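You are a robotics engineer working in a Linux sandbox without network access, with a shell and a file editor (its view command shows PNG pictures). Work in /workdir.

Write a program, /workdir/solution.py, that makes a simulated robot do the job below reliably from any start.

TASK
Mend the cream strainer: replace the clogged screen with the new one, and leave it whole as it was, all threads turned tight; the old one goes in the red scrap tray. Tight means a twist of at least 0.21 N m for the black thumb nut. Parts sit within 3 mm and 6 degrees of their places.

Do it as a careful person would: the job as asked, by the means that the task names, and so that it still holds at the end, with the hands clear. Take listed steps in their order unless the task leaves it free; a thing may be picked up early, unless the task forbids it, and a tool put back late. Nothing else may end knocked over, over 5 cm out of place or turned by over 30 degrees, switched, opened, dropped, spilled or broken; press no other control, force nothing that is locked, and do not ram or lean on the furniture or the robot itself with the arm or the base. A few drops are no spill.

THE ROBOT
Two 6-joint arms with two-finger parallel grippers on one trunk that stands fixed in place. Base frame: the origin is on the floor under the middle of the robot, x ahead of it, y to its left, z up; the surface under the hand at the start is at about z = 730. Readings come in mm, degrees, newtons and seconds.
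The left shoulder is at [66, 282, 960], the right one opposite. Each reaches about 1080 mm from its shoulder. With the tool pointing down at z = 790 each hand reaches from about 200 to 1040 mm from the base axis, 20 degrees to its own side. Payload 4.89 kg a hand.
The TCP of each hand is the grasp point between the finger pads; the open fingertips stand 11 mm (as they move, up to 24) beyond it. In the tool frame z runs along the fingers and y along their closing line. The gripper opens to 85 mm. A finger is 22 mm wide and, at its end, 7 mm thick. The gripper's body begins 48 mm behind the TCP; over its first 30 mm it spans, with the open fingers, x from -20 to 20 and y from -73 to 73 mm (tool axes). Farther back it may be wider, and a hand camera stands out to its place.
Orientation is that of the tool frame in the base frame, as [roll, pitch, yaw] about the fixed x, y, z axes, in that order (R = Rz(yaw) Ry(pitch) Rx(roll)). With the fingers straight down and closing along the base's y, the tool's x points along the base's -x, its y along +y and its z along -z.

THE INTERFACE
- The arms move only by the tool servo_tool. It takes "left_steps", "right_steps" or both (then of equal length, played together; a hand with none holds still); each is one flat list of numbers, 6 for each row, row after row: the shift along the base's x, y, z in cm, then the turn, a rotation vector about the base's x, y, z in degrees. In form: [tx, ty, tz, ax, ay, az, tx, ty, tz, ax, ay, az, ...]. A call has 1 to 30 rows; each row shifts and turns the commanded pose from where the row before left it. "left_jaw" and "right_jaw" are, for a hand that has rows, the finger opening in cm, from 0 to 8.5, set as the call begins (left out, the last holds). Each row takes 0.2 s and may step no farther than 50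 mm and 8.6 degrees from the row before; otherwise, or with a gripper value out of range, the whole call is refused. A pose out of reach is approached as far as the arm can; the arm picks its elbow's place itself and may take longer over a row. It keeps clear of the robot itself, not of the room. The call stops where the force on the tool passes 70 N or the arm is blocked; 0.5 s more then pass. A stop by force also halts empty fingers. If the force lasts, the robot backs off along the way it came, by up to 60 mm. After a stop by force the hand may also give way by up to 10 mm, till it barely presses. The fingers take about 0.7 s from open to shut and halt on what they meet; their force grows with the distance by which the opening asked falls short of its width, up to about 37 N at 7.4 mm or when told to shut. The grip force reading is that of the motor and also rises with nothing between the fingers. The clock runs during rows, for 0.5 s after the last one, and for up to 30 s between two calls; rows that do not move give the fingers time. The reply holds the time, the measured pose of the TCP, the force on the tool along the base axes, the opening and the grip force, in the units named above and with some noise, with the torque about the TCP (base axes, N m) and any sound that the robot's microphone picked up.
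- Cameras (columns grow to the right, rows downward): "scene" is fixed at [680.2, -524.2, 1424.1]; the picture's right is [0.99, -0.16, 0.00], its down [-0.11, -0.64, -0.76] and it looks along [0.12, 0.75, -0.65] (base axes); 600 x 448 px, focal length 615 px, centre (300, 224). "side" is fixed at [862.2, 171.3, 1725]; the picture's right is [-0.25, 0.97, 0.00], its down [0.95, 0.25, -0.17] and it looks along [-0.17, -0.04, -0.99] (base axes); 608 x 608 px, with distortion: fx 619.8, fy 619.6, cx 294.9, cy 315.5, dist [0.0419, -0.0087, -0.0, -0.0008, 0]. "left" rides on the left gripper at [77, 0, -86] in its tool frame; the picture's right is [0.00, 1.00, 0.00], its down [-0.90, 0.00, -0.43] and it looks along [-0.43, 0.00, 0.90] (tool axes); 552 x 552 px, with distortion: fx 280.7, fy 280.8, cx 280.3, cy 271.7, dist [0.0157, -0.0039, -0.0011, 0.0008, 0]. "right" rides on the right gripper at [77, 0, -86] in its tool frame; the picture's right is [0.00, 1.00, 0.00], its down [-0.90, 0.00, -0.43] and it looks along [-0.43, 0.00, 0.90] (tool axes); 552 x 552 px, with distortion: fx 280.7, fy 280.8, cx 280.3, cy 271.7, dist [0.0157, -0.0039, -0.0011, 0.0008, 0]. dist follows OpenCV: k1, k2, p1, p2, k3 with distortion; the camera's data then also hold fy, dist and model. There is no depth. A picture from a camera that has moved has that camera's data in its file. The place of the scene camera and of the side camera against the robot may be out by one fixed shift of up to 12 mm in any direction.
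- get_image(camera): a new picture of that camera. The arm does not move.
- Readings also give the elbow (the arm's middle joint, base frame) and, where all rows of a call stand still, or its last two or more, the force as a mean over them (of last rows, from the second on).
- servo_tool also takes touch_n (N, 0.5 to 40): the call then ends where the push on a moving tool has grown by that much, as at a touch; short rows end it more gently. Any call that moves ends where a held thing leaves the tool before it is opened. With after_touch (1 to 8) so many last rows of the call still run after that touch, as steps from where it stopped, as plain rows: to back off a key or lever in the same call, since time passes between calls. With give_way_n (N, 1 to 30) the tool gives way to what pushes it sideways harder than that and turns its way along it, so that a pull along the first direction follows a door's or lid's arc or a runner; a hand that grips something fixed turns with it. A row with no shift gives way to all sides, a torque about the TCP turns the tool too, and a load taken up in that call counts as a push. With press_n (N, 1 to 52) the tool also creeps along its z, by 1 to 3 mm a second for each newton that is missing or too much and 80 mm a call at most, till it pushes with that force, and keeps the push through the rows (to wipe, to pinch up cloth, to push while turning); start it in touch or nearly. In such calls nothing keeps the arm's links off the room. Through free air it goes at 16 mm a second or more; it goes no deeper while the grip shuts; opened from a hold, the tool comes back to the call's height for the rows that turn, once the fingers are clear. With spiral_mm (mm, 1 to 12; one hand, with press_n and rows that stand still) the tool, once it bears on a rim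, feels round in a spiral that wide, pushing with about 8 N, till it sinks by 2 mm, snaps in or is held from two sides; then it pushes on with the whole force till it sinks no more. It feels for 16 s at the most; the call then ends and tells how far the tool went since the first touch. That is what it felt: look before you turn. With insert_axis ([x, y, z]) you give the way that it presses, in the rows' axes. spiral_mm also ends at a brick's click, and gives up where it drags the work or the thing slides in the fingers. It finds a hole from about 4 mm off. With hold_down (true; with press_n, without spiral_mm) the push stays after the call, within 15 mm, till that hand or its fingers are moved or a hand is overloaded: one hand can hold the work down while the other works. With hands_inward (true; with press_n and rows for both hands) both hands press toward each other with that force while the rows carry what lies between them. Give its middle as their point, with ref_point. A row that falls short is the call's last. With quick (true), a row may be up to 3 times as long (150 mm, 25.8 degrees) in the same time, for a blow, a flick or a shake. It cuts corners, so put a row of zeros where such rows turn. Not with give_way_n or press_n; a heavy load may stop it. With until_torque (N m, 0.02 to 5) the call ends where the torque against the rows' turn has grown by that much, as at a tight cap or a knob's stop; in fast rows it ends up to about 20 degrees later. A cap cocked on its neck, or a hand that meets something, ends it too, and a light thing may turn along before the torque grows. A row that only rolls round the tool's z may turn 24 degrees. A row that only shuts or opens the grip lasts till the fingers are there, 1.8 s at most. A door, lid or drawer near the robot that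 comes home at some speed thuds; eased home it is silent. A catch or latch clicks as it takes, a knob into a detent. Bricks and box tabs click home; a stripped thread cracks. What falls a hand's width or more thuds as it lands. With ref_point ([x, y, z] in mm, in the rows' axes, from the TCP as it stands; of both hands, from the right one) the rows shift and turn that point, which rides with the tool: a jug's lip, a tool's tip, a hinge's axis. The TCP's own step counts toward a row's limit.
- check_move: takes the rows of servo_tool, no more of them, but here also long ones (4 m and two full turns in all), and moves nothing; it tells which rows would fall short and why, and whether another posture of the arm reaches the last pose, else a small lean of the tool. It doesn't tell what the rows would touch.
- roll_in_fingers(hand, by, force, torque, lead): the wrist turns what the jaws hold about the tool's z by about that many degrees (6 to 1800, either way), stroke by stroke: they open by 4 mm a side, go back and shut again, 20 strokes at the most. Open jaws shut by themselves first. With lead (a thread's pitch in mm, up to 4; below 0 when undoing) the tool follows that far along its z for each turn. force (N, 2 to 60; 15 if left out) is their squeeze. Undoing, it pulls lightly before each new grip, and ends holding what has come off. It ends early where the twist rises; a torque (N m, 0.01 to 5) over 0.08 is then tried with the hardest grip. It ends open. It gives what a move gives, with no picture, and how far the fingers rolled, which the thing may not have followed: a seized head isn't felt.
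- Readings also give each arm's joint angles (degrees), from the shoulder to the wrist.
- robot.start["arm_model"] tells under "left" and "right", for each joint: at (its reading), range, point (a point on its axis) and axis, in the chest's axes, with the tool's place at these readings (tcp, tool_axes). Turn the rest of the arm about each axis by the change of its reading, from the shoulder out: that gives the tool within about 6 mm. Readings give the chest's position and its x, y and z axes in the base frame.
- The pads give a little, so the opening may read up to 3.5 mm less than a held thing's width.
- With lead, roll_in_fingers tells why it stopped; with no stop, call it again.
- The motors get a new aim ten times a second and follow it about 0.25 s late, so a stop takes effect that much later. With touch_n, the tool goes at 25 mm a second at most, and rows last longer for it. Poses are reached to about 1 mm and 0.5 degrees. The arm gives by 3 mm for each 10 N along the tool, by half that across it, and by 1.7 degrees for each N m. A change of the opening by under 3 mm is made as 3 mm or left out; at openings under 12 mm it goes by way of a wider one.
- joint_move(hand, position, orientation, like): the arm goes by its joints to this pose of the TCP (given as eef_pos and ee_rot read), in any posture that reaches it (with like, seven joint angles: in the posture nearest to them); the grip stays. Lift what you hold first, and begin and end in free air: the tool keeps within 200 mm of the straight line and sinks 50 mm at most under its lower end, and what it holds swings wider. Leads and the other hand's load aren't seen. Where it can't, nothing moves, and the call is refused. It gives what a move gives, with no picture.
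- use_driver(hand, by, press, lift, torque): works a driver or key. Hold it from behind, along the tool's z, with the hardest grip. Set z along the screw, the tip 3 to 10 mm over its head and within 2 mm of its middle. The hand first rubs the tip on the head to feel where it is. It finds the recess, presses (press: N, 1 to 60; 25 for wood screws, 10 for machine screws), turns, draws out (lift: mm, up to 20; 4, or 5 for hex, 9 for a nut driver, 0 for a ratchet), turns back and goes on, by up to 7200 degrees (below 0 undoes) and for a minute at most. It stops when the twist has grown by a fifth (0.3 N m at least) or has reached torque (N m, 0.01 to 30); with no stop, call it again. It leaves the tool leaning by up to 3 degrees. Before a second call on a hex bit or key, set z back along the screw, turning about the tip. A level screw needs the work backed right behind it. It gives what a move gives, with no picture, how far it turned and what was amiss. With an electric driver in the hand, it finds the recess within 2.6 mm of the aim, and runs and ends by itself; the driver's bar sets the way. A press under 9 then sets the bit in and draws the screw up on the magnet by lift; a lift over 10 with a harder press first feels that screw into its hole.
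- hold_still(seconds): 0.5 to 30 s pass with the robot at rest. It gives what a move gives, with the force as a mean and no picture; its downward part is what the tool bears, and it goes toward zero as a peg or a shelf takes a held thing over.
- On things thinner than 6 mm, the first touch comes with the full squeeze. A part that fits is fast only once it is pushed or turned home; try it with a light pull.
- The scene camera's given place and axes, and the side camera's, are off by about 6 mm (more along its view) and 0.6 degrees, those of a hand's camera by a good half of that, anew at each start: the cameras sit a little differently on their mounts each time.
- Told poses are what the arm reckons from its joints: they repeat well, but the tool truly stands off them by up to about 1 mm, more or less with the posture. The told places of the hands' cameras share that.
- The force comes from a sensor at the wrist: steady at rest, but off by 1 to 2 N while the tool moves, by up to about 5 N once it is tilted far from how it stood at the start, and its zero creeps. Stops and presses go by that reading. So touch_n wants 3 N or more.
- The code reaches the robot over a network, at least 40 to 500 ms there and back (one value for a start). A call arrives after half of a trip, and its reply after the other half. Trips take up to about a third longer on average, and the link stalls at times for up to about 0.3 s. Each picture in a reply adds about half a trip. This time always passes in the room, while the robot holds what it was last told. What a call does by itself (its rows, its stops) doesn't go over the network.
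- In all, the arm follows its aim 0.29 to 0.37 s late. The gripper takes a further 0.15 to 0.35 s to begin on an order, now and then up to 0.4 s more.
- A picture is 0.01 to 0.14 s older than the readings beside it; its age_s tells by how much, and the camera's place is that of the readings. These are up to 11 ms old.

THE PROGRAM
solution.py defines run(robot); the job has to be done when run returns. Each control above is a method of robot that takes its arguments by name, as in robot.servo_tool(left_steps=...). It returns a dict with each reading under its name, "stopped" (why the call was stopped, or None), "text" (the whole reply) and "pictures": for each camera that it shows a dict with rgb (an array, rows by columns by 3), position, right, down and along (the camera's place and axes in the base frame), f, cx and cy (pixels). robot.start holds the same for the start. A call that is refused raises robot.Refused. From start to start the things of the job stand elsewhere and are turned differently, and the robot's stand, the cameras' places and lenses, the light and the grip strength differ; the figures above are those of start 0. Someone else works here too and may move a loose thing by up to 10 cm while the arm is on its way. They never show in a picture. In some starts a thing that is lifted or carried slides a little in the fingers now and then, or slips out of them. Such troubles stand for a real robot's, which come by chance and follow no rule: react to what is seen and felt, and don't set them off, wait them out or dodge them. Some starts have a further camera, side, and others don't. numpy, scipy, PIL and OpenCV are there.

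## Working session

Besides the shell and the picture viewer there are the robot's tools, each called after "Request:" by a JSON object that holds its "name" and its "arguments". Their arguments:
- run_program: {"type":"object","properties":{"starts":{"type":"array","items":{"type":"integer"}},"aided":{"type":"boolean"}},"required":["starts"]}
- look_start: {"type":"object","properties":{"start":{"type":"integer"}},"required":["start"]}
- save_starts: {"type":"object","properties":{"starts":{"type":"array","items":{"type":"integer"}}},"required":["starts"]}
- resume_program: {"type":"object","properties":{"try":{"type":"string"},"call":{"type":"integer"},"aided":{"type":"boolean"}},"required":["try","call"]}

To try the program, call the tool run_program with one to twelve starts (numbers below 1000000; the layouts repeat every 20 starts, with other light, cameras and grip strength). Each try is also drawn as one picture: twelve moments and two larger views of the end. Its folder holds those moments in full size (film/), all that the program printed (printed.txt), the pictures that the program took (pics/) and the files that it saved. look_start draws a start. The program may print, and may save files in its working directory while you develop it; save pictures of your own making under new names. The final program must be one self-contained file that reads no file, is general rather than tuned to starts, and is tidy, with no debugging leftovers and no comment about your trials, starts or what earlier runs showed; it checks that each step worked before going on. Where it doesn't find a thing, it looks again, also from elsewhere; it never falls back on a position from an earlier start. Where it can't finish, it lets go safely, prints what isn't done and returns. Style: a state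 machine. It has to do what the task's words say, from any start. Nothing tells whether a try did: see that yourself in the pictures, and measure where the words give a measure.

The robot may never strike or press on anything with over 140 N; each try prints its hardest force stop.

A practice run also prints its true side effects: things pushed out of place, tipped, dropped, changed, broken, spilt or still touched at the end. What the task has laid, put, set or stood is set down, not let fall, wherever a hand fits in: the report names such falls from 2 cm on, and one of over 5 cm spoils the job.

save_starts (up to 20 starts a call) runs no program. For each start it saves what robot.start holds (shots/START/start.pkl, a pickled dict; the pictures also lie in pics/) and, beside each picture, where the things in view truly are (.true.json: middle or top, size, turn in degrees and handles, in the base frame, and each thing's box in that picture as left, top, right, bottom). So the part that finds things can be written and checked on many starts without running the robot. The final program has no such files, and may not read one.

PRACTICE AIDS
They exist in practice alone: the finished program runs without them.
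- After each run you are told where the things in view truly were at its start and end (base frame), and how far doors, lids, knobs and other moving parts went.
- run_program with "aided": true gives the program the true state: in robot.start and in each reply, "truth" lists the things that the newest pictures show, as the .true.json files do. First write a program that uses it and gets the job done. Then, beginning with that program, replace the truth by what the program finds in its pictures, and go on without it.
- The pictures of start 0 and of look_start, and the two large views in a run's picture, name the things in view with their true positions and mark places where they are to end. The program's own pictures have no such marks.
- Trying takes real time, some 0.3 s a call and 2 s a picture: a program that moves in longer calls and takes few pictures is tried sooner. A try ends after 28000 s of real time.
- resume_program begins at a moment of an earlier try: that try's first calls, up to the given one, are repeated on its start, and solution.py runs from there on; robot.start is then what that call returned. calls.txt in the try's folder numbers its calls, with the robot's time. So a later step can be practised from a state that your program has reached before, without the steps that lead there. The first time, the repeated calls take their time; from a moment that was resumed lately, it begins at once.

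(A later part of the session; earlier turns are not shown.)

Request:
{"name": "run_program", "arguments": {"starts": [40,41,42,43,44,45,46,48,50,51,54,57], "aided": true}}

```text
start 40: the program ran to its end; ended at 1162 s after 493 calls; force stops 0; side effects: none; picture: runs/028_start40/film.png
truly, at the start (base frame, mm): new screen middle [797.0, 216.0, 765.0], turned -70.0 degrees; strainer cover middle [750.0, 105.0, 825.0], turned -90.0 degrees; black thumb nut middle [750.0, 163.0, 832.0], turned -90.0 degrees; black thumb nut middle [750.0, 47.0, 832.0], turned -90.0 degrees; scrap top [815.0, -17.0, 734.0], turned 4.0 degrees; blue eye shadow middle [665.0, 454.0, 734.0], turned -90.0 degrees; brown eye shadow middle [727.0, 454.0, 734.0], turned -90.0 degrees; grey eye shadow middle [665.0, 511.0, 734.0], turned -90.0 degrees; cream eye shadow middle [727.0, 511.0, 734.0], turned -90.0 degrees; gold eye shadow middle [665.0, 568.0, 734.0], turned -90.0 degrees; green eye shadow middle [789.0, 454.0, 734.0], turned -90.0 degrees; black eye shadow middle [727.0, 568.0, 734.0], turned -90.0 degrees; orange eye shadow middle [789.0, 511.0, 734.0], turned -90.0 degrees; pink mould sleeve middle [700.0, -280.0, 752.0], turned -90.0 degrees; filling plate middle [615.0, -313.0, 737.0], turned -90.0 degrees; pink eye shadow middle [665.0, 625.0, 734.0], turned -90.0 degrees
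truly, at the end (base frame, mm): new screen middle [750.0, 105.0, 787.0], turned -14.0 degrees; strainer cover middle [750.0, 105.0, 825.0], turned -90.0 degrees; black thumb nut middle [750.0, 163.0, 832.0], turned -11.0 degrees; black thumb nut middle [750.0, 47.0, 832.0], turned 165.0 degrees; clogged screen middle [814.0, -16.0, 769.0], turned -90.0 degrees; scrap top [815.0, -17.0, 734.0], turned 4.0 degrees; filling plate middle [615.0, -313.0, 737.0], turned -90.0 degrees; blue eye shadow middle [665.0, 454.0, 734.0], turned -90.0 degrees; drip pan middle [618.0, -565.0, 735.0], turned -90.0 degrees; pink mould sleeve middle [700.0, -380.0, 752.0], turned -90.0 degrees; grey eye shadow middle [665.0, 511.0, 734.0], turned -90.0 degrees; blue mould sleeve middle [700.0, -330.0, 752.0], turned -90.0 degrees; gold eye shadow middle [665.0, 568.0, 734.0], turned -90.0 degrees; pink mould sleeve middle [700.0, -280.0, 752.0], turned -90.0 degrees; brown eye shadow middle [727.0, 454.0, 734.0], turned -90.0 degrees; blue mould sleeve middle [750.0, -380.0, 752.0], turned -90.0 degrees
The second thumb nut is tight: it bears 0.53 N m.
The first thumb nut is tight: it bears 0.52 N m.
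The strainer is mended, and the clogged screen is in the scrap tray.
sim 1161.9 real 2154 pics 91

start 41: the program ran to its end; ended at 1346 s after 480 calls; force stops 0; side effects: none; picture: runs/028_start41/film.png
truly, at the start (base frame, mm): new screen middle [665.0, 143.0, 765.0], turned 26.0 degrees; strainer cover middle [650.0, 5.0, 825.0], turned -90.0 degrees; black thumb nut middle [650.0, 63.0, 832.0], turned -90.0 degrees; black thumb nut middle [650.0, -53.0, 832.0], turned -90.0 degrees; scrap top [680.0, -131.0, 734.0], turned 31.0 degrees; blue mould sleeve middle [650.0, -380.0, 752.0], turned -90.0 degrees; dial thermometer middle [699.0, -431.0, 763.0], turned -90.0 degrees; pink mould sleeve middle [600.0, -380.0, 752.0], turned -90.0 degrees; red scrap tray middle [680.0, -131.0, 745.0], turned 31.0 degrees; pink mould sleeve middle [650.0, -430.0, 752.0], turned -90.0 degrees; blue mould sleeve middle [600.0, -430.0, 752.0], turned -90.0 degrees; sleeve rack middle [650.0, -430.0, 741.0], turned -90.0 degrees; cream strainer leaflet middle [924.0, -106.0, 863.0], turned -80.0 degrees; blue mould sleeve middle [650.0, -480.0, 752.0], turned -90.0 degrees; pink mould sleeve middle [600.0, -480.0, 752.0], turned -90.0 degrees; filling plate middle [515.0, -413.0, 737.0], turned -90.0 degrees
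truly, at the end (base frame, mm): new screen middle [650.0, 4.0, 787.0], turned 72.0 degrees; strainer cover middle [650.0, 4.0, 825.0], turned -90.0 degrees; black thumb nut middle [-54.0, -159.0, 58.0], turned 113.0 degrees; black thumb nut middle [546.0, -74.0, 748.0], turned -117.0 degrees; clogged screen middle [679.0, -130.0, 769.0], turned -90.0 degrees; scrap top [680.0, -131.0, 734.0], turned 31.0 degrees; filling plate middle [515.0, -413.0, 737.0], turned -90.0 degrees; blue mould sleeve middle [600.0, -430.0, 752.0], turned -90.0 degrees; pink mould sleeve middle [600.0, -380.0, 752.0], turned -90.0 degrees; pink mould sleeve middle [600.0, -480.0, 752.0], turned -90.0 degrees; pink mould sleeve middle [650.0, -430.0, 752.0], turned -90.0 degrees; blue mould sleeve middle [650.0, -380.0, 752.0], turned -90.0 degrees; blue mould sleeve middle [650.0, -480.0, 752.0], turned -90.0 degrees; dial thermometer middle [699.0, -431.0, 763.0], turned -90.0 degrees; brown eye shadow middle [627.0, 354.0, 734.0], turned -90.0 degrees; sleeve rack middle [650.0, -430.0, 741.0], turned -90.0 degrees
Not done: screw on the thumb nuts; tighten the thumb nuts; inspect the work
sim 1345.8 real 2870 pics 160

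start 42: the program ran to its end; ended at 1136 s after 517 calls; force stops 0; side effects: none; picture: runs/028_start42/film.png
truly, at the start (base frame, mm): new screen middle [600.0, 32.0, 765.0], turned 19.0 degrees; strainer cover middle [750.0, -45.0, 825.0], turned -90.0 degrees; black thumb nut middle [750.0, 13.0, 832.0], turned -90.0 degrees; black thumb nut middle [750.0, -103.0, 832.0], turned -90.0 degrees; scrap top [698.0, -173.0, 734.0], turned -24.0 degrees; dial thermometer middle [799.0, -481.0, 763.0], turned -90.0 degrees; pink mould sleeve middle [700.0, -430.0, 752.0], turned -90.0 degrees; blue mould sleeve middle [700.0, -480.0, 752.0], turned -90.0 degrees; blue mould sleeve middle [750.0, -430.0, 752.0], turned -90.0 degrees; pink mould sleeve middle [750.0, -480.0, 752.0], turned -90.0 degrees; pink mould sleeve middle [700.0, -530.0, 752.0], turned -90.0 degrees; blue mould sleeve middle [750.0, -530.0, 752.0], turned -90.0 degrees; sleeve rack middle [750.0, -480.0, 741.0], turned -90.0 degrees; filling plate middle [615.0, -463.0, 737.0], turned -90.0 degrees; blue eye shadow middle [665.0, 304.0, 734.0], turned -90.0 degrees; brown eye shadow middle [727.0, 304.0, 734.0], turned -90.0 degrees
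truly, at the end (base frame, mm): new screen middle [750.0, -45.0, 787.0], turned 61.0 degrees; strainer cover middle [751.0, -45.0, 825.0], turned -90.0 degrees; black thumb nut middle [750.0, 13.0, 832.0], turned 5.0 degrees; black thumb nut middle [750.0, -103.0, 832.0], turned -141.0 degrees; clogged screen middle [697.0, -171.0, 769.0], turned -90.0 degrees; scrap top [698.0, -173.0, 734.0], turned -24.0 degrees; filling plate middle [615.0, -463.0, 737.0], turned -90.0 degrees; pink mould sleeve middle [700.0, -430.0, 752.0], turned -90.0 degrees; blue mould sleeve middle [700.0, -480.0, 752.0], turned -90.0 degrees; blue eye shadow middle [665.0, 304.0, 734.0], turned -90.0 degrees; pink mould sleeve middle [700.0, -530.0, 752.0], turned -90.0 degrees; blue mould sleeve middle [750.0, -430.0, 752.0], turned -90.0 degrees; pink mould sleeve middle [750.0, -480.0, 752.0], turned -90.0 degrees; blue mould sleeve middle [750.0, -530.0, 752.0], turned -90.0 degrees; sleeve rack middle [750.0, -480.0, 741.0], turned -90.0 degrees; dial thermometer middle [799.0, -481.0, 763.0], turned -90.0 degrees
The second thumb nut is tight: it bears 0.47 N m.
The first thumb nut is tight: it bears 0.59 N m.
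The strainer is mended, and the clogged screen is in the scrap tray.
sim 1136.0 real 2294 pics 95

start 43: the program ran to its end; ended at 1199 s after 508 calls; force stops 0; side effects: none; picture: runs/028_start43/film.png
truly, at the start (base frame, mm): new screen middle [510.0, 67.0, 765.0], turned -96.0 degrees; strainer cover middle [650.0, -45.0, 825.0], turned -90.0 degrees; black thumb nut middle [650.0, 13.0, 832.0], turned -90.0 degrees; black thumb nut middle [650.0, -103.0, 832.0], turned -90.0 degrees; scrap top [641.0, -167.0, 734.0], turned -177.0 degrees; red scrap tray middle [641.0, -167.0, 745.0], turned -177.0 degrees; blue eye shadow middle [565.0, 304.0, 734.0], turned -90.0 degrees; blue mould sleeve middle [650.0, -430.0, 752.0], turned -90.0 degrees; pink mould sleeve middle [600.0, -430.0, 752.0], turned -90.0 degrees; brown eye shadow middle [627.0, 304.0, 734.0], turned -90.0 degrees; dial thermometer middle [699.0, -481.0, 763.0], turned -90.0 degrees; grey eye shadow middle [565.0, 361.0, 734.0], turned -90.0 degrees; green eye shadow middle [689.0, 304.0, 734.0], turned -90.0 degrees; cream eye shadow middle [627.0, 361.0, 734.0], turned -90.0 degrees; pink mould sleeve middle [650.0, -480.0, 752.0], turned -90.0 degrees; blue mould sleeve middle [600.0, -480.0, 752.0], turned -90.0 degrees
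truly, at the end (base frame, mm): new screen middle [651.0, -45.0, 787.0], turned 176.0 degrees; strainer cover middle [651.0, -45.0, 825.0], turned -90.0 degrees; black thumb nut middle [650.0, 13.0, 832.0], turned -22.0 degrees; black thumb nut middle [650.0, -103.0, 832.0], turned -178.0 degrees; clogged screen middle [640.0, -166.0, 769.0], turned -90.0 degrees; scrap top [641.0, -167.0, 734.0], turned -177.0 degrees; filling plate middle [515.0, -463.0, 737.0], turned -90.0 degrees; pink mould sleeve middle [600.0, -430.0, 752.0], turned -90.0 degrees; gold eye shadow middle [565.0, 418.0, 734.0], turned -90.0 degrees; blue mould sleeve middle [600.0, -480.0, 752.0], turned -90.0 degrees; pink mould sleeve middle [600.0, -530.0, 752.0], turned -90.0 degrees; blue eye shadow middle [565.0, 304.0, 734.0], turned -90.0 degrees; blue mould sleeve middle [650.0, -430.0, 752.0], turned -90.0 degrees; pink mould sleeve middle [650.0, -480.0, 752.0], turned -90.0 degrees; cream eye shadow middle [627.0, 361.0, 734.0], turned -90.0 degrees; dial thermometer middle [699.0, -481.0, 763.0], turned -90.0 degrees
The second thumb nut is tight: it bears 0.51 N m.
The first thumb nut is tight: it bears 0.48 N m.
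The strainer is mended, and the clogged screen is in the scrap tray.
sim 1198.6 real 2320 pics 102

start 44: the program ran to its end; ended at 1412 s after 586 calls; force stops 0; side effects: none; picture: runs/028_start44/film.png
truly, at the start (base frame, mm): new screen middle [832.0, 112.0, 765.0], turned 110.0 degrees; strainer cover middle [700.0, 55.0, 825.0], turned -90.0 degrees; black thumb nut middle [700.0, 113.0, 832.0], turned -90.0 degrees; black thumb nut middle [700.0, -3.0, 832.0], turned -90.0 degrees; scrap top [689.0, -93.0, 734.0], turned 13.0 degrees; blue eye shadow middle [615.0, 404.0, 734.0], turned -90.0 degrees; brown eye shadow middle [677.0, 404.0, 734.0], turned -90.0 degrees; pink mould sleeve middle [650.0, -330.0, 752.0], turned -90.0 degrees; filling plate middle [565.0, -363.0, 737.0], turned -90.0 degrees; grey eye shadow middle [615.0, 461.0, 734.0], turned -90.0 degrees; blue mould sleeve middle [650.0, -380.0, 752.0], turned -90.0 degrees; blue mould sleeve middle [700.0, -330.0, 752.0], turned -90.0 degrees; green eye shadow middle [739.0, 404.0, 734.0], turned -90.0 degrees; cream eye shadow middle [677.0, 461.0, 734.0], turned -90.0 degrees; pink mould sleeve middle [700.0, -380.0, 752.0], turned -90.0 degrees; dial thermometer middle [749.0, -381.0, 763.0], turned -90.0 degrees
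truly, at the end (base frame, mm): new screen middle [700.0, 55.0, 787.0], turned -175.0 degrees; strainer cover middle [700.0, 55.0, 825.0], turned -90.0 degrees; black thumb nut middle [700.0, 113.0, 832.0], turned -95.0 degrees; black thumb nut middle [700.0, -3.0, 832.0], turned -50.0 degrees; clogged screen middle [687.0, -93.0, 769.0], turned -90.0 degrees; scrap top [689.0, -93.0, 734.0], turned 13.0 degrees; filling plate middle [565.0, -363.0, 737.0], turned -90.0 degrees; pink mould sleeve middle [650.0, -430.0, 752.0], turned -90.0 degrees; blue eye shadow middle [615.0, 404.0, 734.0], turned -90.0 degrees; blue mould sleeve middle [650.0, -380.0, 752.0], turned -90.0 degrees; grey eye shadow middle [615.0, 461.0, 734.0], turned -90.0 degrees; pink mould sleeve middle [650.0, -330.0, 752.0], turned -90.0 degrees; gold eye shadow middle [615.0, 518.0, 734.0], turned -90.0 degrees; blue mould sleeve middle [700.0, -430.0, 752.0], turned -90.0 degrees; pink mould sleeve middle [700.0, -380.0, 752.0], turned -90.0 degrees; pink eye shadow middle [615.0, 575.0, 734.0], turned -90.0 degrees
The second thumb nut is tight: it bears 0.53 N m.
The first thumb nut is tight: it bears 0.63 N m.
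The strainer is mended, and the clogged screen is in the scrap tray.
sim 1411.4 real 3072 pics 126

start 45: the program ran to its end; ended at 1120 s after 486 calls; force stops 0; side effects: none; picture: runs/028_start45/film.png
truly, at the start (base frame, mm): new screen middle [577.0, 33.0, 765.0], turned 26.0 degrees; strainer cover middle [700.0, 55.0, 825.0], turned -90.0 degrees; black thumb nut middle [700.0, 113.0, 832.0], turned -90.0 degrees; black thumb nut middle [700.0, -3.0, 832.0], turned -90.0 degrees; scrap top [760.0, -145.0, 734.0], turned -90.0 degrees; pink mould sleeve middle [650.0, -330.0, 752.0], turned -90.0 degrees; blue mould sleeve middle [700.0, -330.0, 752.0], turned -90.0 degrees; blue eye shadow middle [615.0, 404.0, 734.0], turned -90.0 degrees; brown eye shadow middle [677.0, 404.0, 734.0], turned -90.0 degrees; blue mould sleeve middle [650.0, -380.0, 752.0], turned -90.0 degrees; filling plate middle [565.0, -363.0, 737.0], turned -90.0 degrees; dial thermometer middle [749.0, -381.0, 763.0], turned -90.0 degrees; red scrap tray middle [760.0, -145.0, 745.0], turned -90.0 degrees; pink mould sleeve middle [700.0, -380.0, 752.0], turned -90.0 degrees; green eye shadow middle [739.0, 404.0, 734.0], turned -90.0 degrees; grey eye shadow middle [615.0, 461.0, 734.0], turned -90.0 degrees
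truly, at the end (base frame, mm): new screen middle [700.0, 55.0, 787.0], turned -34.0 degrees; strainer cover middle [700.0, 55.0, 825.0], turned -91.0 degrees; black thumb nut middle [700.0, 113.0, 832.0], turned 72.0 degrees; black thumb nut middle [700.0, -3.0, 832.0], turned -71.0 degrees; clogged screen middle [759.0, -144.0, 769.0], turned -110.0 degrees; scrap top [760.0, -145.0, 734.0], turned -90.0 degrees; filling plate middle [565.0, -363.0, 737.0], turned -90.0 degrees; blue eye shadow middle [615.0, 404.0, 734.0], turned -90.0 degrees; pink mould sleeve middle [650.0, -430.0, 752.0], turned -90.0 degrees; blue mould sleeve middle [650.0, -380.0, 752.0], turned -90.0 degrees; pink mould sleeve middle [650.0, -330.0, 752.0], turned -90.0 degrees; blue mould sleeve middle [700.0, -430.0, 752.0], turned -90.0 degrees; pink mould sleeve middle [700.0, -380.0, 752.0], turned -90.0 degrees; brown eye shadow middle [677.0, 404.0, 734.0], turned -90.0 degrees; drip pan middle [568.0, -615.0, 735.0], turned -90.0 degrees; blue mould sleeve middle [700.0, -330.0, 752.0], turned -90.0 degrees
The second thumb nut is tight: it bears 0.56 N m.
The first thumb nut is tight: it bears 0.49 N m.
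The strainer is mended, and the clogged screen is in the scrap tray.
sim 1119.7 real 2409 pics 93

start 46: the program ran to its end; ended at 1336 s after 557 calls; force stops 0; side effects: none; picture: runs/028_start46/film.png
truly, at the start (base frame, mm): new screen middle [651.0, -87.0, 765.0], turned 119.0 degrees; strainer cover middle [700.0, 55.0, 825.0], turned -90.0 degrees; black thumb nut middle [700.0, 113.0, 832.0], turned -90.0 degrees; black thumb nut middle [700.0, -3.0, 832.0], turned -90.0 degrees; scrap top [760.0, -145.0, 734.0], turned -90.0 degrees; blue eye shadow middle [615.0, 404.0, 734.0], turned -90.0 degrees; pink mould sleeve middle [650.0, -330.0, 752.0], turned -90.0 degrees; brown eye shadow middle [677.0, 404.0, 734.0], turned -90.0 degrees; filling plate middle [565.0, -363.0, 737.0], turned -90.0 degrees; grey eye shadow middle [615.0, 461.0, 734.0], turned -90.0 degrees; blue mould sleeve middle [650.0, -380.0, 752.0], turned -90.0 degrees; blue mould sleeve middle [700.0, -330.0, 752.0], turned -90.0 degrees; green eye shadow middle [739.0, 404.0, 734.0], turned -90.0 degrees; cream eye shadow middle [677.0, 461.0, 734.0], turned -90.0 degrees; pink mould sleeve middle [700.0, -380.0, 752.0], turned -90.0 degrees; pink mould sleeve middle [650.0, -430.0, 752.0], turned -90.0 degrees
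truly, at the end (base frame, mm): new screen middle [700.0, 55.0, 787.0], turned 69.0 degrees; strainer cover middle [701.0, 55.0, 825.0], turned -90.0 degrees; black thumb nut middle [700.0, -3.0, 832.0], turned -137.0 degrees; black thumb nut middle [700.0, 113.0, 832.0], turned -146.0 degrees; clogged screen middle [758.0, -145.0, 753.0], turned 73.0 degrees; scrap top [760.0, -146.0, 734.0], turned -90.0 degrees; filling plate middle [565.0, -363.0, 737.0], turned -90.0 degrees; pink mould sleeve middle [650.0, -430.0, 752.0], turned -90.0 degrees; blue mould sleeve middle [650.0, -380.0, 752.0], turned -90.0 degrees; pink mould sleeve middle [650.0, -330.0, 752.0], turned -90.0 degrees; blue mould sleeve middle [700.0, -430.0, 752.0], turned -90.0 degrees; pink mould sleeve middle [700.0, -380.0, 752.0], turned -90.0 degrees; drip pan middle [568.0, -615.0, 735.0], turned -90.0 degrees; blue mould sleeve middle [700.0, -330.0, 752.0], turned -90.0 degrees; sleeve rack middle [700.0, -380.0, 741.0], turned -90.0 degrees; dial thermometer middle [749.0, -381.0, 763.0], turned -90.0 degrees
The second thumb nut is tight: it bears 0.51 N m.
The first thumb nut is tight: it bears 0.61 N m.
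The strainer is mended, and the clogged screen is in the scrap tray.
sim 1335.5 real 2531 pics 119

start 48: the program ran to its end; ended at 975 s after 310 calls; force stops 0; side effects: cs clogged was dropped, not set down; picture: runs/028_start48/film.png
truly, at the start (base frame, mm): new screen middle [734.0, 221.0, 765.0], turned -48.0 degrees; strainer cover middle [700.0, -45.0, 825.0], turned -90.0 degrees; black thumb nut middle [700.0, 13.0, 832.0], turned -90.0 degrees; black thumb nut middle [700.0, -103.0, 832.0], turned -90.0 degrees; scrap top [672.0, -188.0, 734.0], turned 177.0 degrees; brown eye shadow middle [677.0, 304.0, 734.0], turned -90.0 degrees; blue eye shadow middle [615.0, 304.0, 734.0], turned -90.0 degrees; green eye shadow middle [739.0, 304.0, 734.0], turned -90.0 degrees; cream eye shadow middle [677.0, 361.0, 734.0], turned -90.0 degrees; grey eye shadow middle [615.0, 361.0, 734.0], turned -90.0 degrees; orange eye shadow middle [739.0, 361.0, 734.0], turned -90.0 degrees; pink mould sleeve middle [650.0, -430.0, 752.0], turned -90.0 degrees; blue mould sleeve middle [700.0, -430.0, 752.0], turned -90.0 degrees; dial thermometer middle [749.0, -481.0, 763.0], turned -90.0 degrees; blue mould sleeve middle [650.0, -480.0, 752.0], turned -90.0 degrees; black eye shadow middle [677.0, 418.0, 734.0], turned -90.0 degrees
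truly, at the end (base frame, mm): new screen middle [700.0, -45.0, 787.0], turned 16.0 degrees; screen retainer middle [938.0, 250.0, 741.0], turned -91.0 degrees; strainer cover middle [622.0, 121.0, 747.0], turned -101.0 degrees; black thumb nut middle [595.0, -41.0, 748.0], turned 179.0 degrees; black thumb nut middle [799.0, 8.0, 748.0], turned -77.0 degrees; clogged screen middle [671.0, -165.0, 769.0], turned -89.0 degrees; scrap top [672.0, -188.0, 734.0], turned 177.0 degrees; filling plate middle [565.0, -463.0, 737.0], turned -90.0 degrees; pink mould sleeve middle [650.0, -430.0, 752.0], turned -90.0 degrees; gold eye shadow middle [615.0, 418.0, 734.0], turned -90.0 degrees; pink eye shadow middle [615.0, 475.0, 734.0], turned -90.0 degrees; blue mould sleeve middle [650.0, -480.0, 752.0], turned -90.0 degrees; grey eye shadow middle [615.0, 361.0, 734.0], turned -90.0 degrees; pink mould sleeve middle [650.0, -530.0, 752.0], turned -90.0 degrees; blue eye shadow middle [615.0, 304.0, 734.0], turned -90.0 degrees; blue mould sleeve middle [700.0, -430.0, 752.0], turned -90.0 degrees
Not done: fit the retainer; fit the cover; screw on the thumb nuts; tighten the thumb nuts; inspect the work
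sim 975.1 real 2168 pics 87

start 50: the program ran to its end; ended at 1289 s after 516 calls; force stops 0; side effects: none; picture: runs/028_start50/film.png
truly, at the start (base frame, mm): new screen middle [769.0, -17.0, 765.0], turned -140.0 degrees; strainer cover middle [650.0, 5.0, 825.0], turned -90.0 degrees; black thumb nut middle [650.0, 63.0, 832.0], turned -90.0 degrees; black thumb nut middle [650.0, -53.0, 832.0], turned -90.0 degrees; scrap top [710.0, -195.0, 734.0], turned -90.0 degrees; dial thermometer middle [699.0, -431.0, 763.0], turned -90.0 degrees; blue mould sleeve middle [650.0, -380.0, 752.0], turned -90.0 degrees; pink mould sleeve middle [650.0, -430.0, 752.0], turned -90.0 degrees; pink mould sleeve middle [600.0, -380.0, 752.0], turned -90.0 degrees; blue mould sleeve middle [600.0, -430.0, 752.0], turned -90.0 degrees; sleeve rack middle [650.0, -430.0, 741.0], turned -90.0 degrees; blue mould sleeve middle [650.0, -480.0, 752.0], turned -90.0 degrees; pink mould sleeve middle [600.0, -480.0, 752.0], turned -90.0 degrees; red scrap tray middle [710.0, -195.0, 745.0], turned -90.0 degrees; filling plate middle [515.0, -413.0, 737.0], turned -90.0 degrees; blue eye shadow middle [565.0, 354.0, 734.0], turned -90.0 degrees
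truly, at the end (base frame, mm): new screen middle [650.0, 5.0, 787.0], turned 159.0 degrees; strainer cover middle [650.0, 5.0, 825.0], turned -90.0 degrees; black thumb nut middle [650.0, 63.0, 832.0], turned -20.0 degrees; black thumb nut middle [650.0, -53.0, 832.0], turned 5.0 degrees; clogged screen middle [708.0, -195.0, 769.0], turned -110.0 degrees; scrap top [710.0, -195.0, 734.0], turned -90.0 degrees; filling plate middle [515.0, -413.0, 737.0], turned -90.0 degrees; blue mould sleeve middle [600.0, -430.0, 752.0], turned -90.0 degrees; pink mould sleeve middle [600.0, -380.0, 752.0], turned -90.0 degrees; grey eye shadow middle [565.0, 411.0, 734.0], turned -90.0 degrees; pink mould sleeve middle [600.0, -480.0, 752.0], turned -90.0 degrees; gold eye shadow middle [565.0, 468.0, 734.0], turned -90.0 degrees; blue eye shadow middle [565.0, 354.0, 734.0], turned -90.0 degrees; pink eye shadow middle [565.0, 525.0, 734.0], turned -90.0 degrees; pink mould sleeve middle [650.0, -430.0, 752.0], turned -90.0 degrees; blue mould sleeve middle [650.0, -380.0, 752.0], turned -90.0 degrees
The second thumb nut is tight: it bears 0.50 N m.
The first thumb nut is tight: it bears 0.58 N m.
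The strainer is mended, and the clogged screen is in the scrap tray.
sim 1288.7 real 2471 pics 104

start 51: the program ran to its end; ended at 1201 s after 503 calls; force stops 0; side effects: none; picture: runs/028_start51/film.png
truly, at the start (base frame, mm): new screen middle [725.0, 92.0, 765.0], turned 136.0 degrees; strainer cover middle [750.0, -45.0, 825.0], turned -90.0 degrees; black thumb nut middle [750.0, 13.0, 832.0], turned -90.0 degrees; black thumb nut middle [750.0, -103.0, 832.0], turned -90.0 degrees; scrap top [781.0, -178.0, 734.0], turned 22.0 degrees; pink mould sleeve middle [700.0, -430.0, 752.0], turned -90.0 degrees; red scrap tray middle [781.0, -178.0, 745.0], turned 22.0 degrees; blue mould sleeve middle [750.0, -430.0, 752.0], turned -90.0 degrees; filling plate middle [615.0, -463.0, 737.0], turned -90.0 degrees; blue mould sleeve middle [700.0, -480.0, 752.0], turned -90.0 degrees; blue eye shadow middle [665.0, 304.0, 734.0], turned -90.0 degrees; dial thermometer middle [799.0, -481.0, 763.0], turned -90.0 degrees; pink mould sleeve middle [750.0, -480.0, 752.0], turned -90.0 degrees; grey eye shadow middle [665.0, 361.0, 734.0], turned -90.0 degrees; sleeve rack middle [750.0, -480.0, 741.0], turned -90.0 degrees; brown eye shadow middle [727.0, 304.0, 734.0], turned -90.0 degrees
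truly, at the end (base frame, mm): new screen middle [750.0, -45.0, 787.0], turned 78.0 degrees; strainer cover middle [751.0, -45.0, 825.0], turned -90.0 degrees; black thumb nut middle [750.0, 13.0, 832.0], turned 31.0 degrees; black thumb nut middle [750.0, -103.0, 832.0], turned -74.0 degrees; clogged screen middle [780.0, -178.0, 769.0], turned -90.0 degrees; scrap top [781.0, -178.0, 734.0], turned 22.0 degrees; filling plate middle [615.0, -463.0, 737.0], turned -90.0 degrees; gold eye shadow middle [665.0, 418.0, 734.0], turned -90.0 degrees; pink mould sleeve middle [700.0, -430.0, 752.0], turned -90.0 degrees; pink eye shadow middle [665.0, 475.0, 734.0], turned -90.0 degrees; grey eye shadow middle [665.0, 361.0, 734.0], turned -90.0 degrees; blue mould sleeve middle [700.0, -480.0, 752.0], turned -90.0 degrees; blue eye shadow middle [665.0, 304.0, 734.0], turned -90.0 degrees; pink mould sleeve middle [700.0, -530.0, 752.0], turned -90.0 degrees; double-ended brush middle [598.0, 645.0, 743.0], turned -90.0 degrees; blue mould sleeve middle [750.0, -430.0, 752.0], turned -90.0 degrees
The second thumb nut is tight: it bears 0.55 N m.
The first thumb nut is tight: it bears 0.52 N m.
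The strainer is mended, and the clogged screen is in the scrap tray.
sim 1201.0 real 2264 pics 106

start 54: the program ran to its end; ended at 1040 s after 313 calls; force stops 0; side effects: none; picture: runs/028_start54/film.png
truly, at the start (base frame, mm): new screen middle [597.0, 159.0, 765.0], turned -135.0 degrees; strainer cover middle [700.0, 55.0, 825.0], turned -90.0 degrees; black thumb nut middle [700.0, 113.0, 832.0], turned -90.0 degrees; black thumb nut middle [700.0, -3.0, 832.0], turned -90.0 degrees; scrap top [770.0, -72.0, 734.0], turned 92.0 degrees; blue eye shadow middle [615.0, 404.0, 734.0], turned -90.0 degrees; brown eye shadow middle [677.0, 404.0, 734.0], turned -90.0 degrees; grey eye shadow middle [615.0, 461.0, 734.0], turned -90.0 degrees; pink mould sleeve middle [650.0, -330.0, 752.0], turned -90.0 degrees; cream eye shadow middle [677.0, 461.0, 734.0], turned -90.0 degrees; blue mould sleeve middle [700.0, -330.0, 752.0], turned -90.0 degrees; dial thermometer middle [749.0, -381.0, 763.0], turned -90.0 degrees; blue mould sleeve middle [650.0, -380.0, 752.0], turned -90.0 degrees; green eye shadow middle [739.0, 404.0, 734.0], turned -90.0 degrees; gold eye shadow middle [615.0, 518.0, 734.0], turned -90.0 degrees; pink mould sleeve middle [700.0, -380.0, 752.0], turned -90.0 degrees
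truly, at the end (base frame, mm): new screen middle [597.0, 159.0, 765.0], turned -135.0 degrees; screen retainer middle [694.0, 56.0, 821.0], turned -100.0 degrees; strainer cover middle [648.0, -61.0, 747.0], turned -85.0 degrees; black thumb nut middle [596.0, 58.0, 748.0], turned 179.0 degrees; black thumb nut middle [595.0, -24.0, 748.0], turned -122.0 degrees; clogged screen middle [701.0, 54.0, 787.0], turned -90.0 degrees; scrap top [770.0, -72.0, 734.0], turned 92.0 degrees; filling plate middle [565.0, -363.0, 737.0], turned -90.0 degrees; pink mould sleeve middle [650.0, -430.0, 752.0], turned -90.0 degrees; blue eye shadow middle [615.0, 404.0, 734.0], turned -90.0 degrees; blue mould sleeve middle [650.0, -380.0, 752.0], turned -90.0 degrees; grey eye shadow middle [615.0, 461.0, 734.0], turned -90.0 degrees; pink mould sleeve middle [650.0, -330.0, 752.0], turned -90.0 degrees; gold eye shadow middle [615.0, 518.0, 734.0], turned -90.0 degrees; blue mould sleeve middle [700.0, -430.0, 752.0], turned -90.0 degrees; pink mould sleeve middle [700.0, -380.0, 752.0], turned -90.0 degrees
Not done: take out the retainer; put the clogged screen in the scrap tray; fit the new screen; fit the retainer; fit the cover; screw on the thumb nuts; tighten the thumb nuts; inspect the work
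sim 1039.9 real 2373 pics 97

start 57: the program ran to its end; ended at 1224 s after 524 calls; force stops 0; side effects: none; picture: runs/028_start57/film.png
truly, at the start (base frame, mm): new screen middle [679.0, 314.0, 765.0], turned 88.0 degrees; strainer cover middle [700.0, 105.0, 825.0], turned -90.0 degrees; black thumb nut middle [700.0, 163.0, 832.0], turned -90.0 degrees; black thumb nut middle [700.0, 47.0, 832.0], turned -90.0 degrees; scrap top [745.0, -18.0, 734.0], turned 2.0 degrees; pink mould sleeve middle [650.0, -280.0, 752.0], turned -90.0 degrees; blue mould sleeve middle [700.0, -280.0, 752.0], turned -90.0 degrees; blue eye shadow middle [615.0, 454.0, 734.0], turned -90.0 degrees; blue mould sleeve middle [650.0, -330.0, 752.0], turned -90.0 degrees; brown eye shadow middle [677.0, 454.0, 734.0], turned -90.0 degrees; dial thermometer middle [749.0, -331.0, 763.0], turned -90.0 degrees; grey eye shadow middle [615.0, 511.0, 734.0], turned -90.0 degrees; filling plate middle [565.0, -313.0, 737.0], turned -90.0 degrees; pink mould sleeve middle [700.0, -330.0, 752.0], turned -90.0 degrees; cream eye shadow middle [677.0, 511.0, 734.0], turned -90.0 degrees; green eye shadow middle [739.0, 454.0, 734.0], turned -90.0 degrees
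truly, at the end (base frame, mm): new screen middle [700.0, 105.0, 787.0], turned 150.0 degrees; strainer cover middle [701.0, 104.0, 825.0], turned -90.0 degrees; black thumb nut middle [700.0, 163.0, 832.0], turned -28.0 degrees; black thumb nut middle [700.0, 47.0, 832.0], turned -129.0 degrees; clogged screen middle [743.0, -17.0, 769.0], turned -90.0 degrees; scrap top [745.0, -18.0, 734.0], turned 2.0 degrees; filling plate middle [565.0, -313.0, 737.0], turned -90.0 degrees; pink mould sleeve middle [650.0, -380.0, 752.0], turned -90.0 degrees; blue eye shadow middle [615.0, 454.0, 734.0], turned -90.0 degrees; blue mould sleeve middle [650.0, -330.0, 752.0], turned -90.0 degrees; drip pan middle [568.0, -565.0, 735.0], turned -90.0 degrees; grey eye shadow middle [615.0, 511.0, 734.0], turned -90.0 degrees; pink mould sleeve middle [650.0, -280.0, 752.0], turned -90.0 degrees; gold eye shadow middle [615.0, 568.0, 734.0], turned -90.0 degrees; blue mould sleeve middle [700.0, -380.0, 752.0], turned -90.0 degrees; brown eye shadow middle [677.0, 454.0, 734.0], turned -90.0 degrees
The second thumb nut is tight: it bears 0.58 N m.
The first thumb nut is tight: it bears 0.49 N m.
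The strainer is mended, and the clogged screen is in the scrap tray.
sim 1223.6 real 2441 pics 108
```

```bash
cd /workdir && ls && cmp solution.py final_024.py; wc -l src/*.py; cat build.sh; grep -h "DROPPED\|SETBACK\|GIVE" runs/028_start{48,54}/log.txt
```

```text
build.sh
chaos.py
dev_shim.py
dv.py
ev.sh
exp1.py
final_021.py
final_024.py
lib0.py
mock.py
mont.py
pics
pv.py
rs.py
runs
shots
sm.sh
sol.py
solution.py
src
src_v1
src_v2
src_v3
start0
t1.py
t10.py
t11.py
t12.py
t13.py
t14.py
t15.py
t16.py
t17.py
t18.py
t19.py
t2.py
t20.py
t21.py
t3.py
t4.py
t5.py
t6.py
t7.py
t8.py
t9.py
tmp
x1.py
x2.py
x3.py
x4.py
x5.py
   17 src/00_head.py
  205 src/10_geometry.py
   87 src/20_parts.py
   53 src/25_gripper.py
  248 src/30_vision.py
   45 src/35_bench.py
  181 src/40_hand.py
  245 src/50_workplace.py
  329 src/60_handling.py
  192 src/70_job.py
 1602 total
#!/bin/bash
# build.sh: sol.py only; build.sh dev [extra.py]: solution.py with shim; build.sh final: solution.py pure
cd /workdir; cat src/*.py | python3 -c "
import sys,re
s=sys.stdin.read(); s=re.sub(r'\n+(# -{20,})',r'\n\n\n\1',s); open('sol.py','w').write(s)"
python3 -m pyflakes sol.py 2>/dev/null
[ "$1" = dev ] && cat sol.py dev_shim.py $2 > solution.py
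[ "$1" = final ] && cp sol.py solution.py
python3 -c "import sol"; awk 'length>120{print FILENAME": "FNR" too long"}' sol.py; exit 0
 428.6 DROPPED second thumb nut from [80.0, 30.0, 127.0]
 428.6 SETBACK dropped second thumb nut [0.7, 0.7] view 23 ERR [111.6, 124.0, 42.4] tilt 0/0 yaw 20.1/-90.0
 486.2 DROPPED cover from [-60.0, 165.0, 97.0]
 486.2 SETBACK dropped cover [0.81, 0.81] view 31 ERR [-59.5, 164.6, 19.1] tilt 0/0 yaw 70.0/-90.0
 572.9 DROPPED retainer from [30.0, 128.0, 78.0]
 572.9 SETBACK dropped retainer [0.6, 0.59] view 39 ERR [29.9, 128.5, -6.6] tilt 0/0 yaw 90.1/-90.0
 647.0 DROPPED clogged screen from [-19.0, -95.0, 113.0]
 647.0 SETBACK dropped clogged screen [0.73, 0.73] view 47 ERR [-28.8, -142.5, 90.9] tilt 0/0 yaw 90.1/-90.0
 764.6 DROPPED retainer from [25.0, 107.0, 113.0]
 764.6 SETBACK dropped retainer [0.69, 0.71] view 62 ERR [-20.8, -85.8, 112.4] tilt 0/0 yaw -9.9/-90.0
 965.7 SETBACK the left hand has no way to the retainer's place [0.14, 0.28] view 86 None
 965.7 SETBACK the left hand has no way to the retainer's place [0.14, 0.28] view 86 None
 965.7 SETBACK the left hand has no way to the retainer's place [0.14, 0.28] view 86 None
 965.7 SETBACK the left hand has no way to the retainer's place [0.14, 0.28] view 86 None
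 965.7 SETBACK the left hand has no way to the retainer's place [0.14, 0.28] view 86 None
 965.7 STATE GIVE_UP
 475.1 DROPPED cover from [-48.0, -113.0, 121.0]
 475.1 SETBACK dropped cover [0.74, 0.74] view 31 ERR [-77.3, -181.2, 42.4] tilt 0/0 yaw 89.8/-90.0
 549.6 DROPPED retainer from [8.0, 0.0, 113.0]
 549.6 SETBACK dropped retainer [0.58, 0.58] view 39 ERR [27.4, -0.2, 28.0] tilt 0/0 yaw 73.7/-90.0
1030.7 SETBACK the retainer is nowhere to be seen [0.22, 0.24] view 96 None
1030.7 STATE GIVE_UP
```

```bash
cd /workdir; cat ev.sh
```

```text
final_024.py = lean memory + torque print; running 260-271
024: final_024.py unaided 260,261,263,264,265,268,271,272,273,274,276,278 12/12 OK (265 screen moved; 274 nut slipped out, recovered; 274 nut read only 0.24 -> measuring by resume; RESTORE solution.py with ./build.sh final afterwards)
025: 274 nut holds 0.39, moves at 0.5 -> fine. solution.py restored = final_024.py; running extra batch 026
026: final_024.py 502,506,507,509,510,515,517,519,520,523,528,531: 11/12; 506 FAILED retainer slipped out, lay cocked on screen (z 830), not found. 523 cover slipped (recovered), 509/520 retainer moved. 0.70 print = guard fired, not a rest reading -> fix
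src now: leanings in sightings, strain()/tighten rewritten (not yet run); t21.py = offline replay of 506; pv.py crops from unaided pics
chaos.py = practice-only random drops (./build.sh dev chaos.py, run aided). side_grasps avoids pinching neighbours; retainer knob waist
027: chaos aided run (40-57); solution.py reset to final_024.py meanwhile
#!/bin/bash
grep -v "^ *[0-9.]* *[0-9]* [lr] " $1/log.txt | grep -v "STATE RECOVER" | python3 -c "
import sys,re
for l in sys.stdin:
    m=re.search(r'CONFIRM.*?\[(.*?)\] ERR \[(.*?)\]',l)
    if m and max(map(float,(m[1] or '1').split(',')))>0.6 and max(abs(float(x)) for x in m[2].split(','))<1.6: continue
    print(l.rstrip()[:165])"
```

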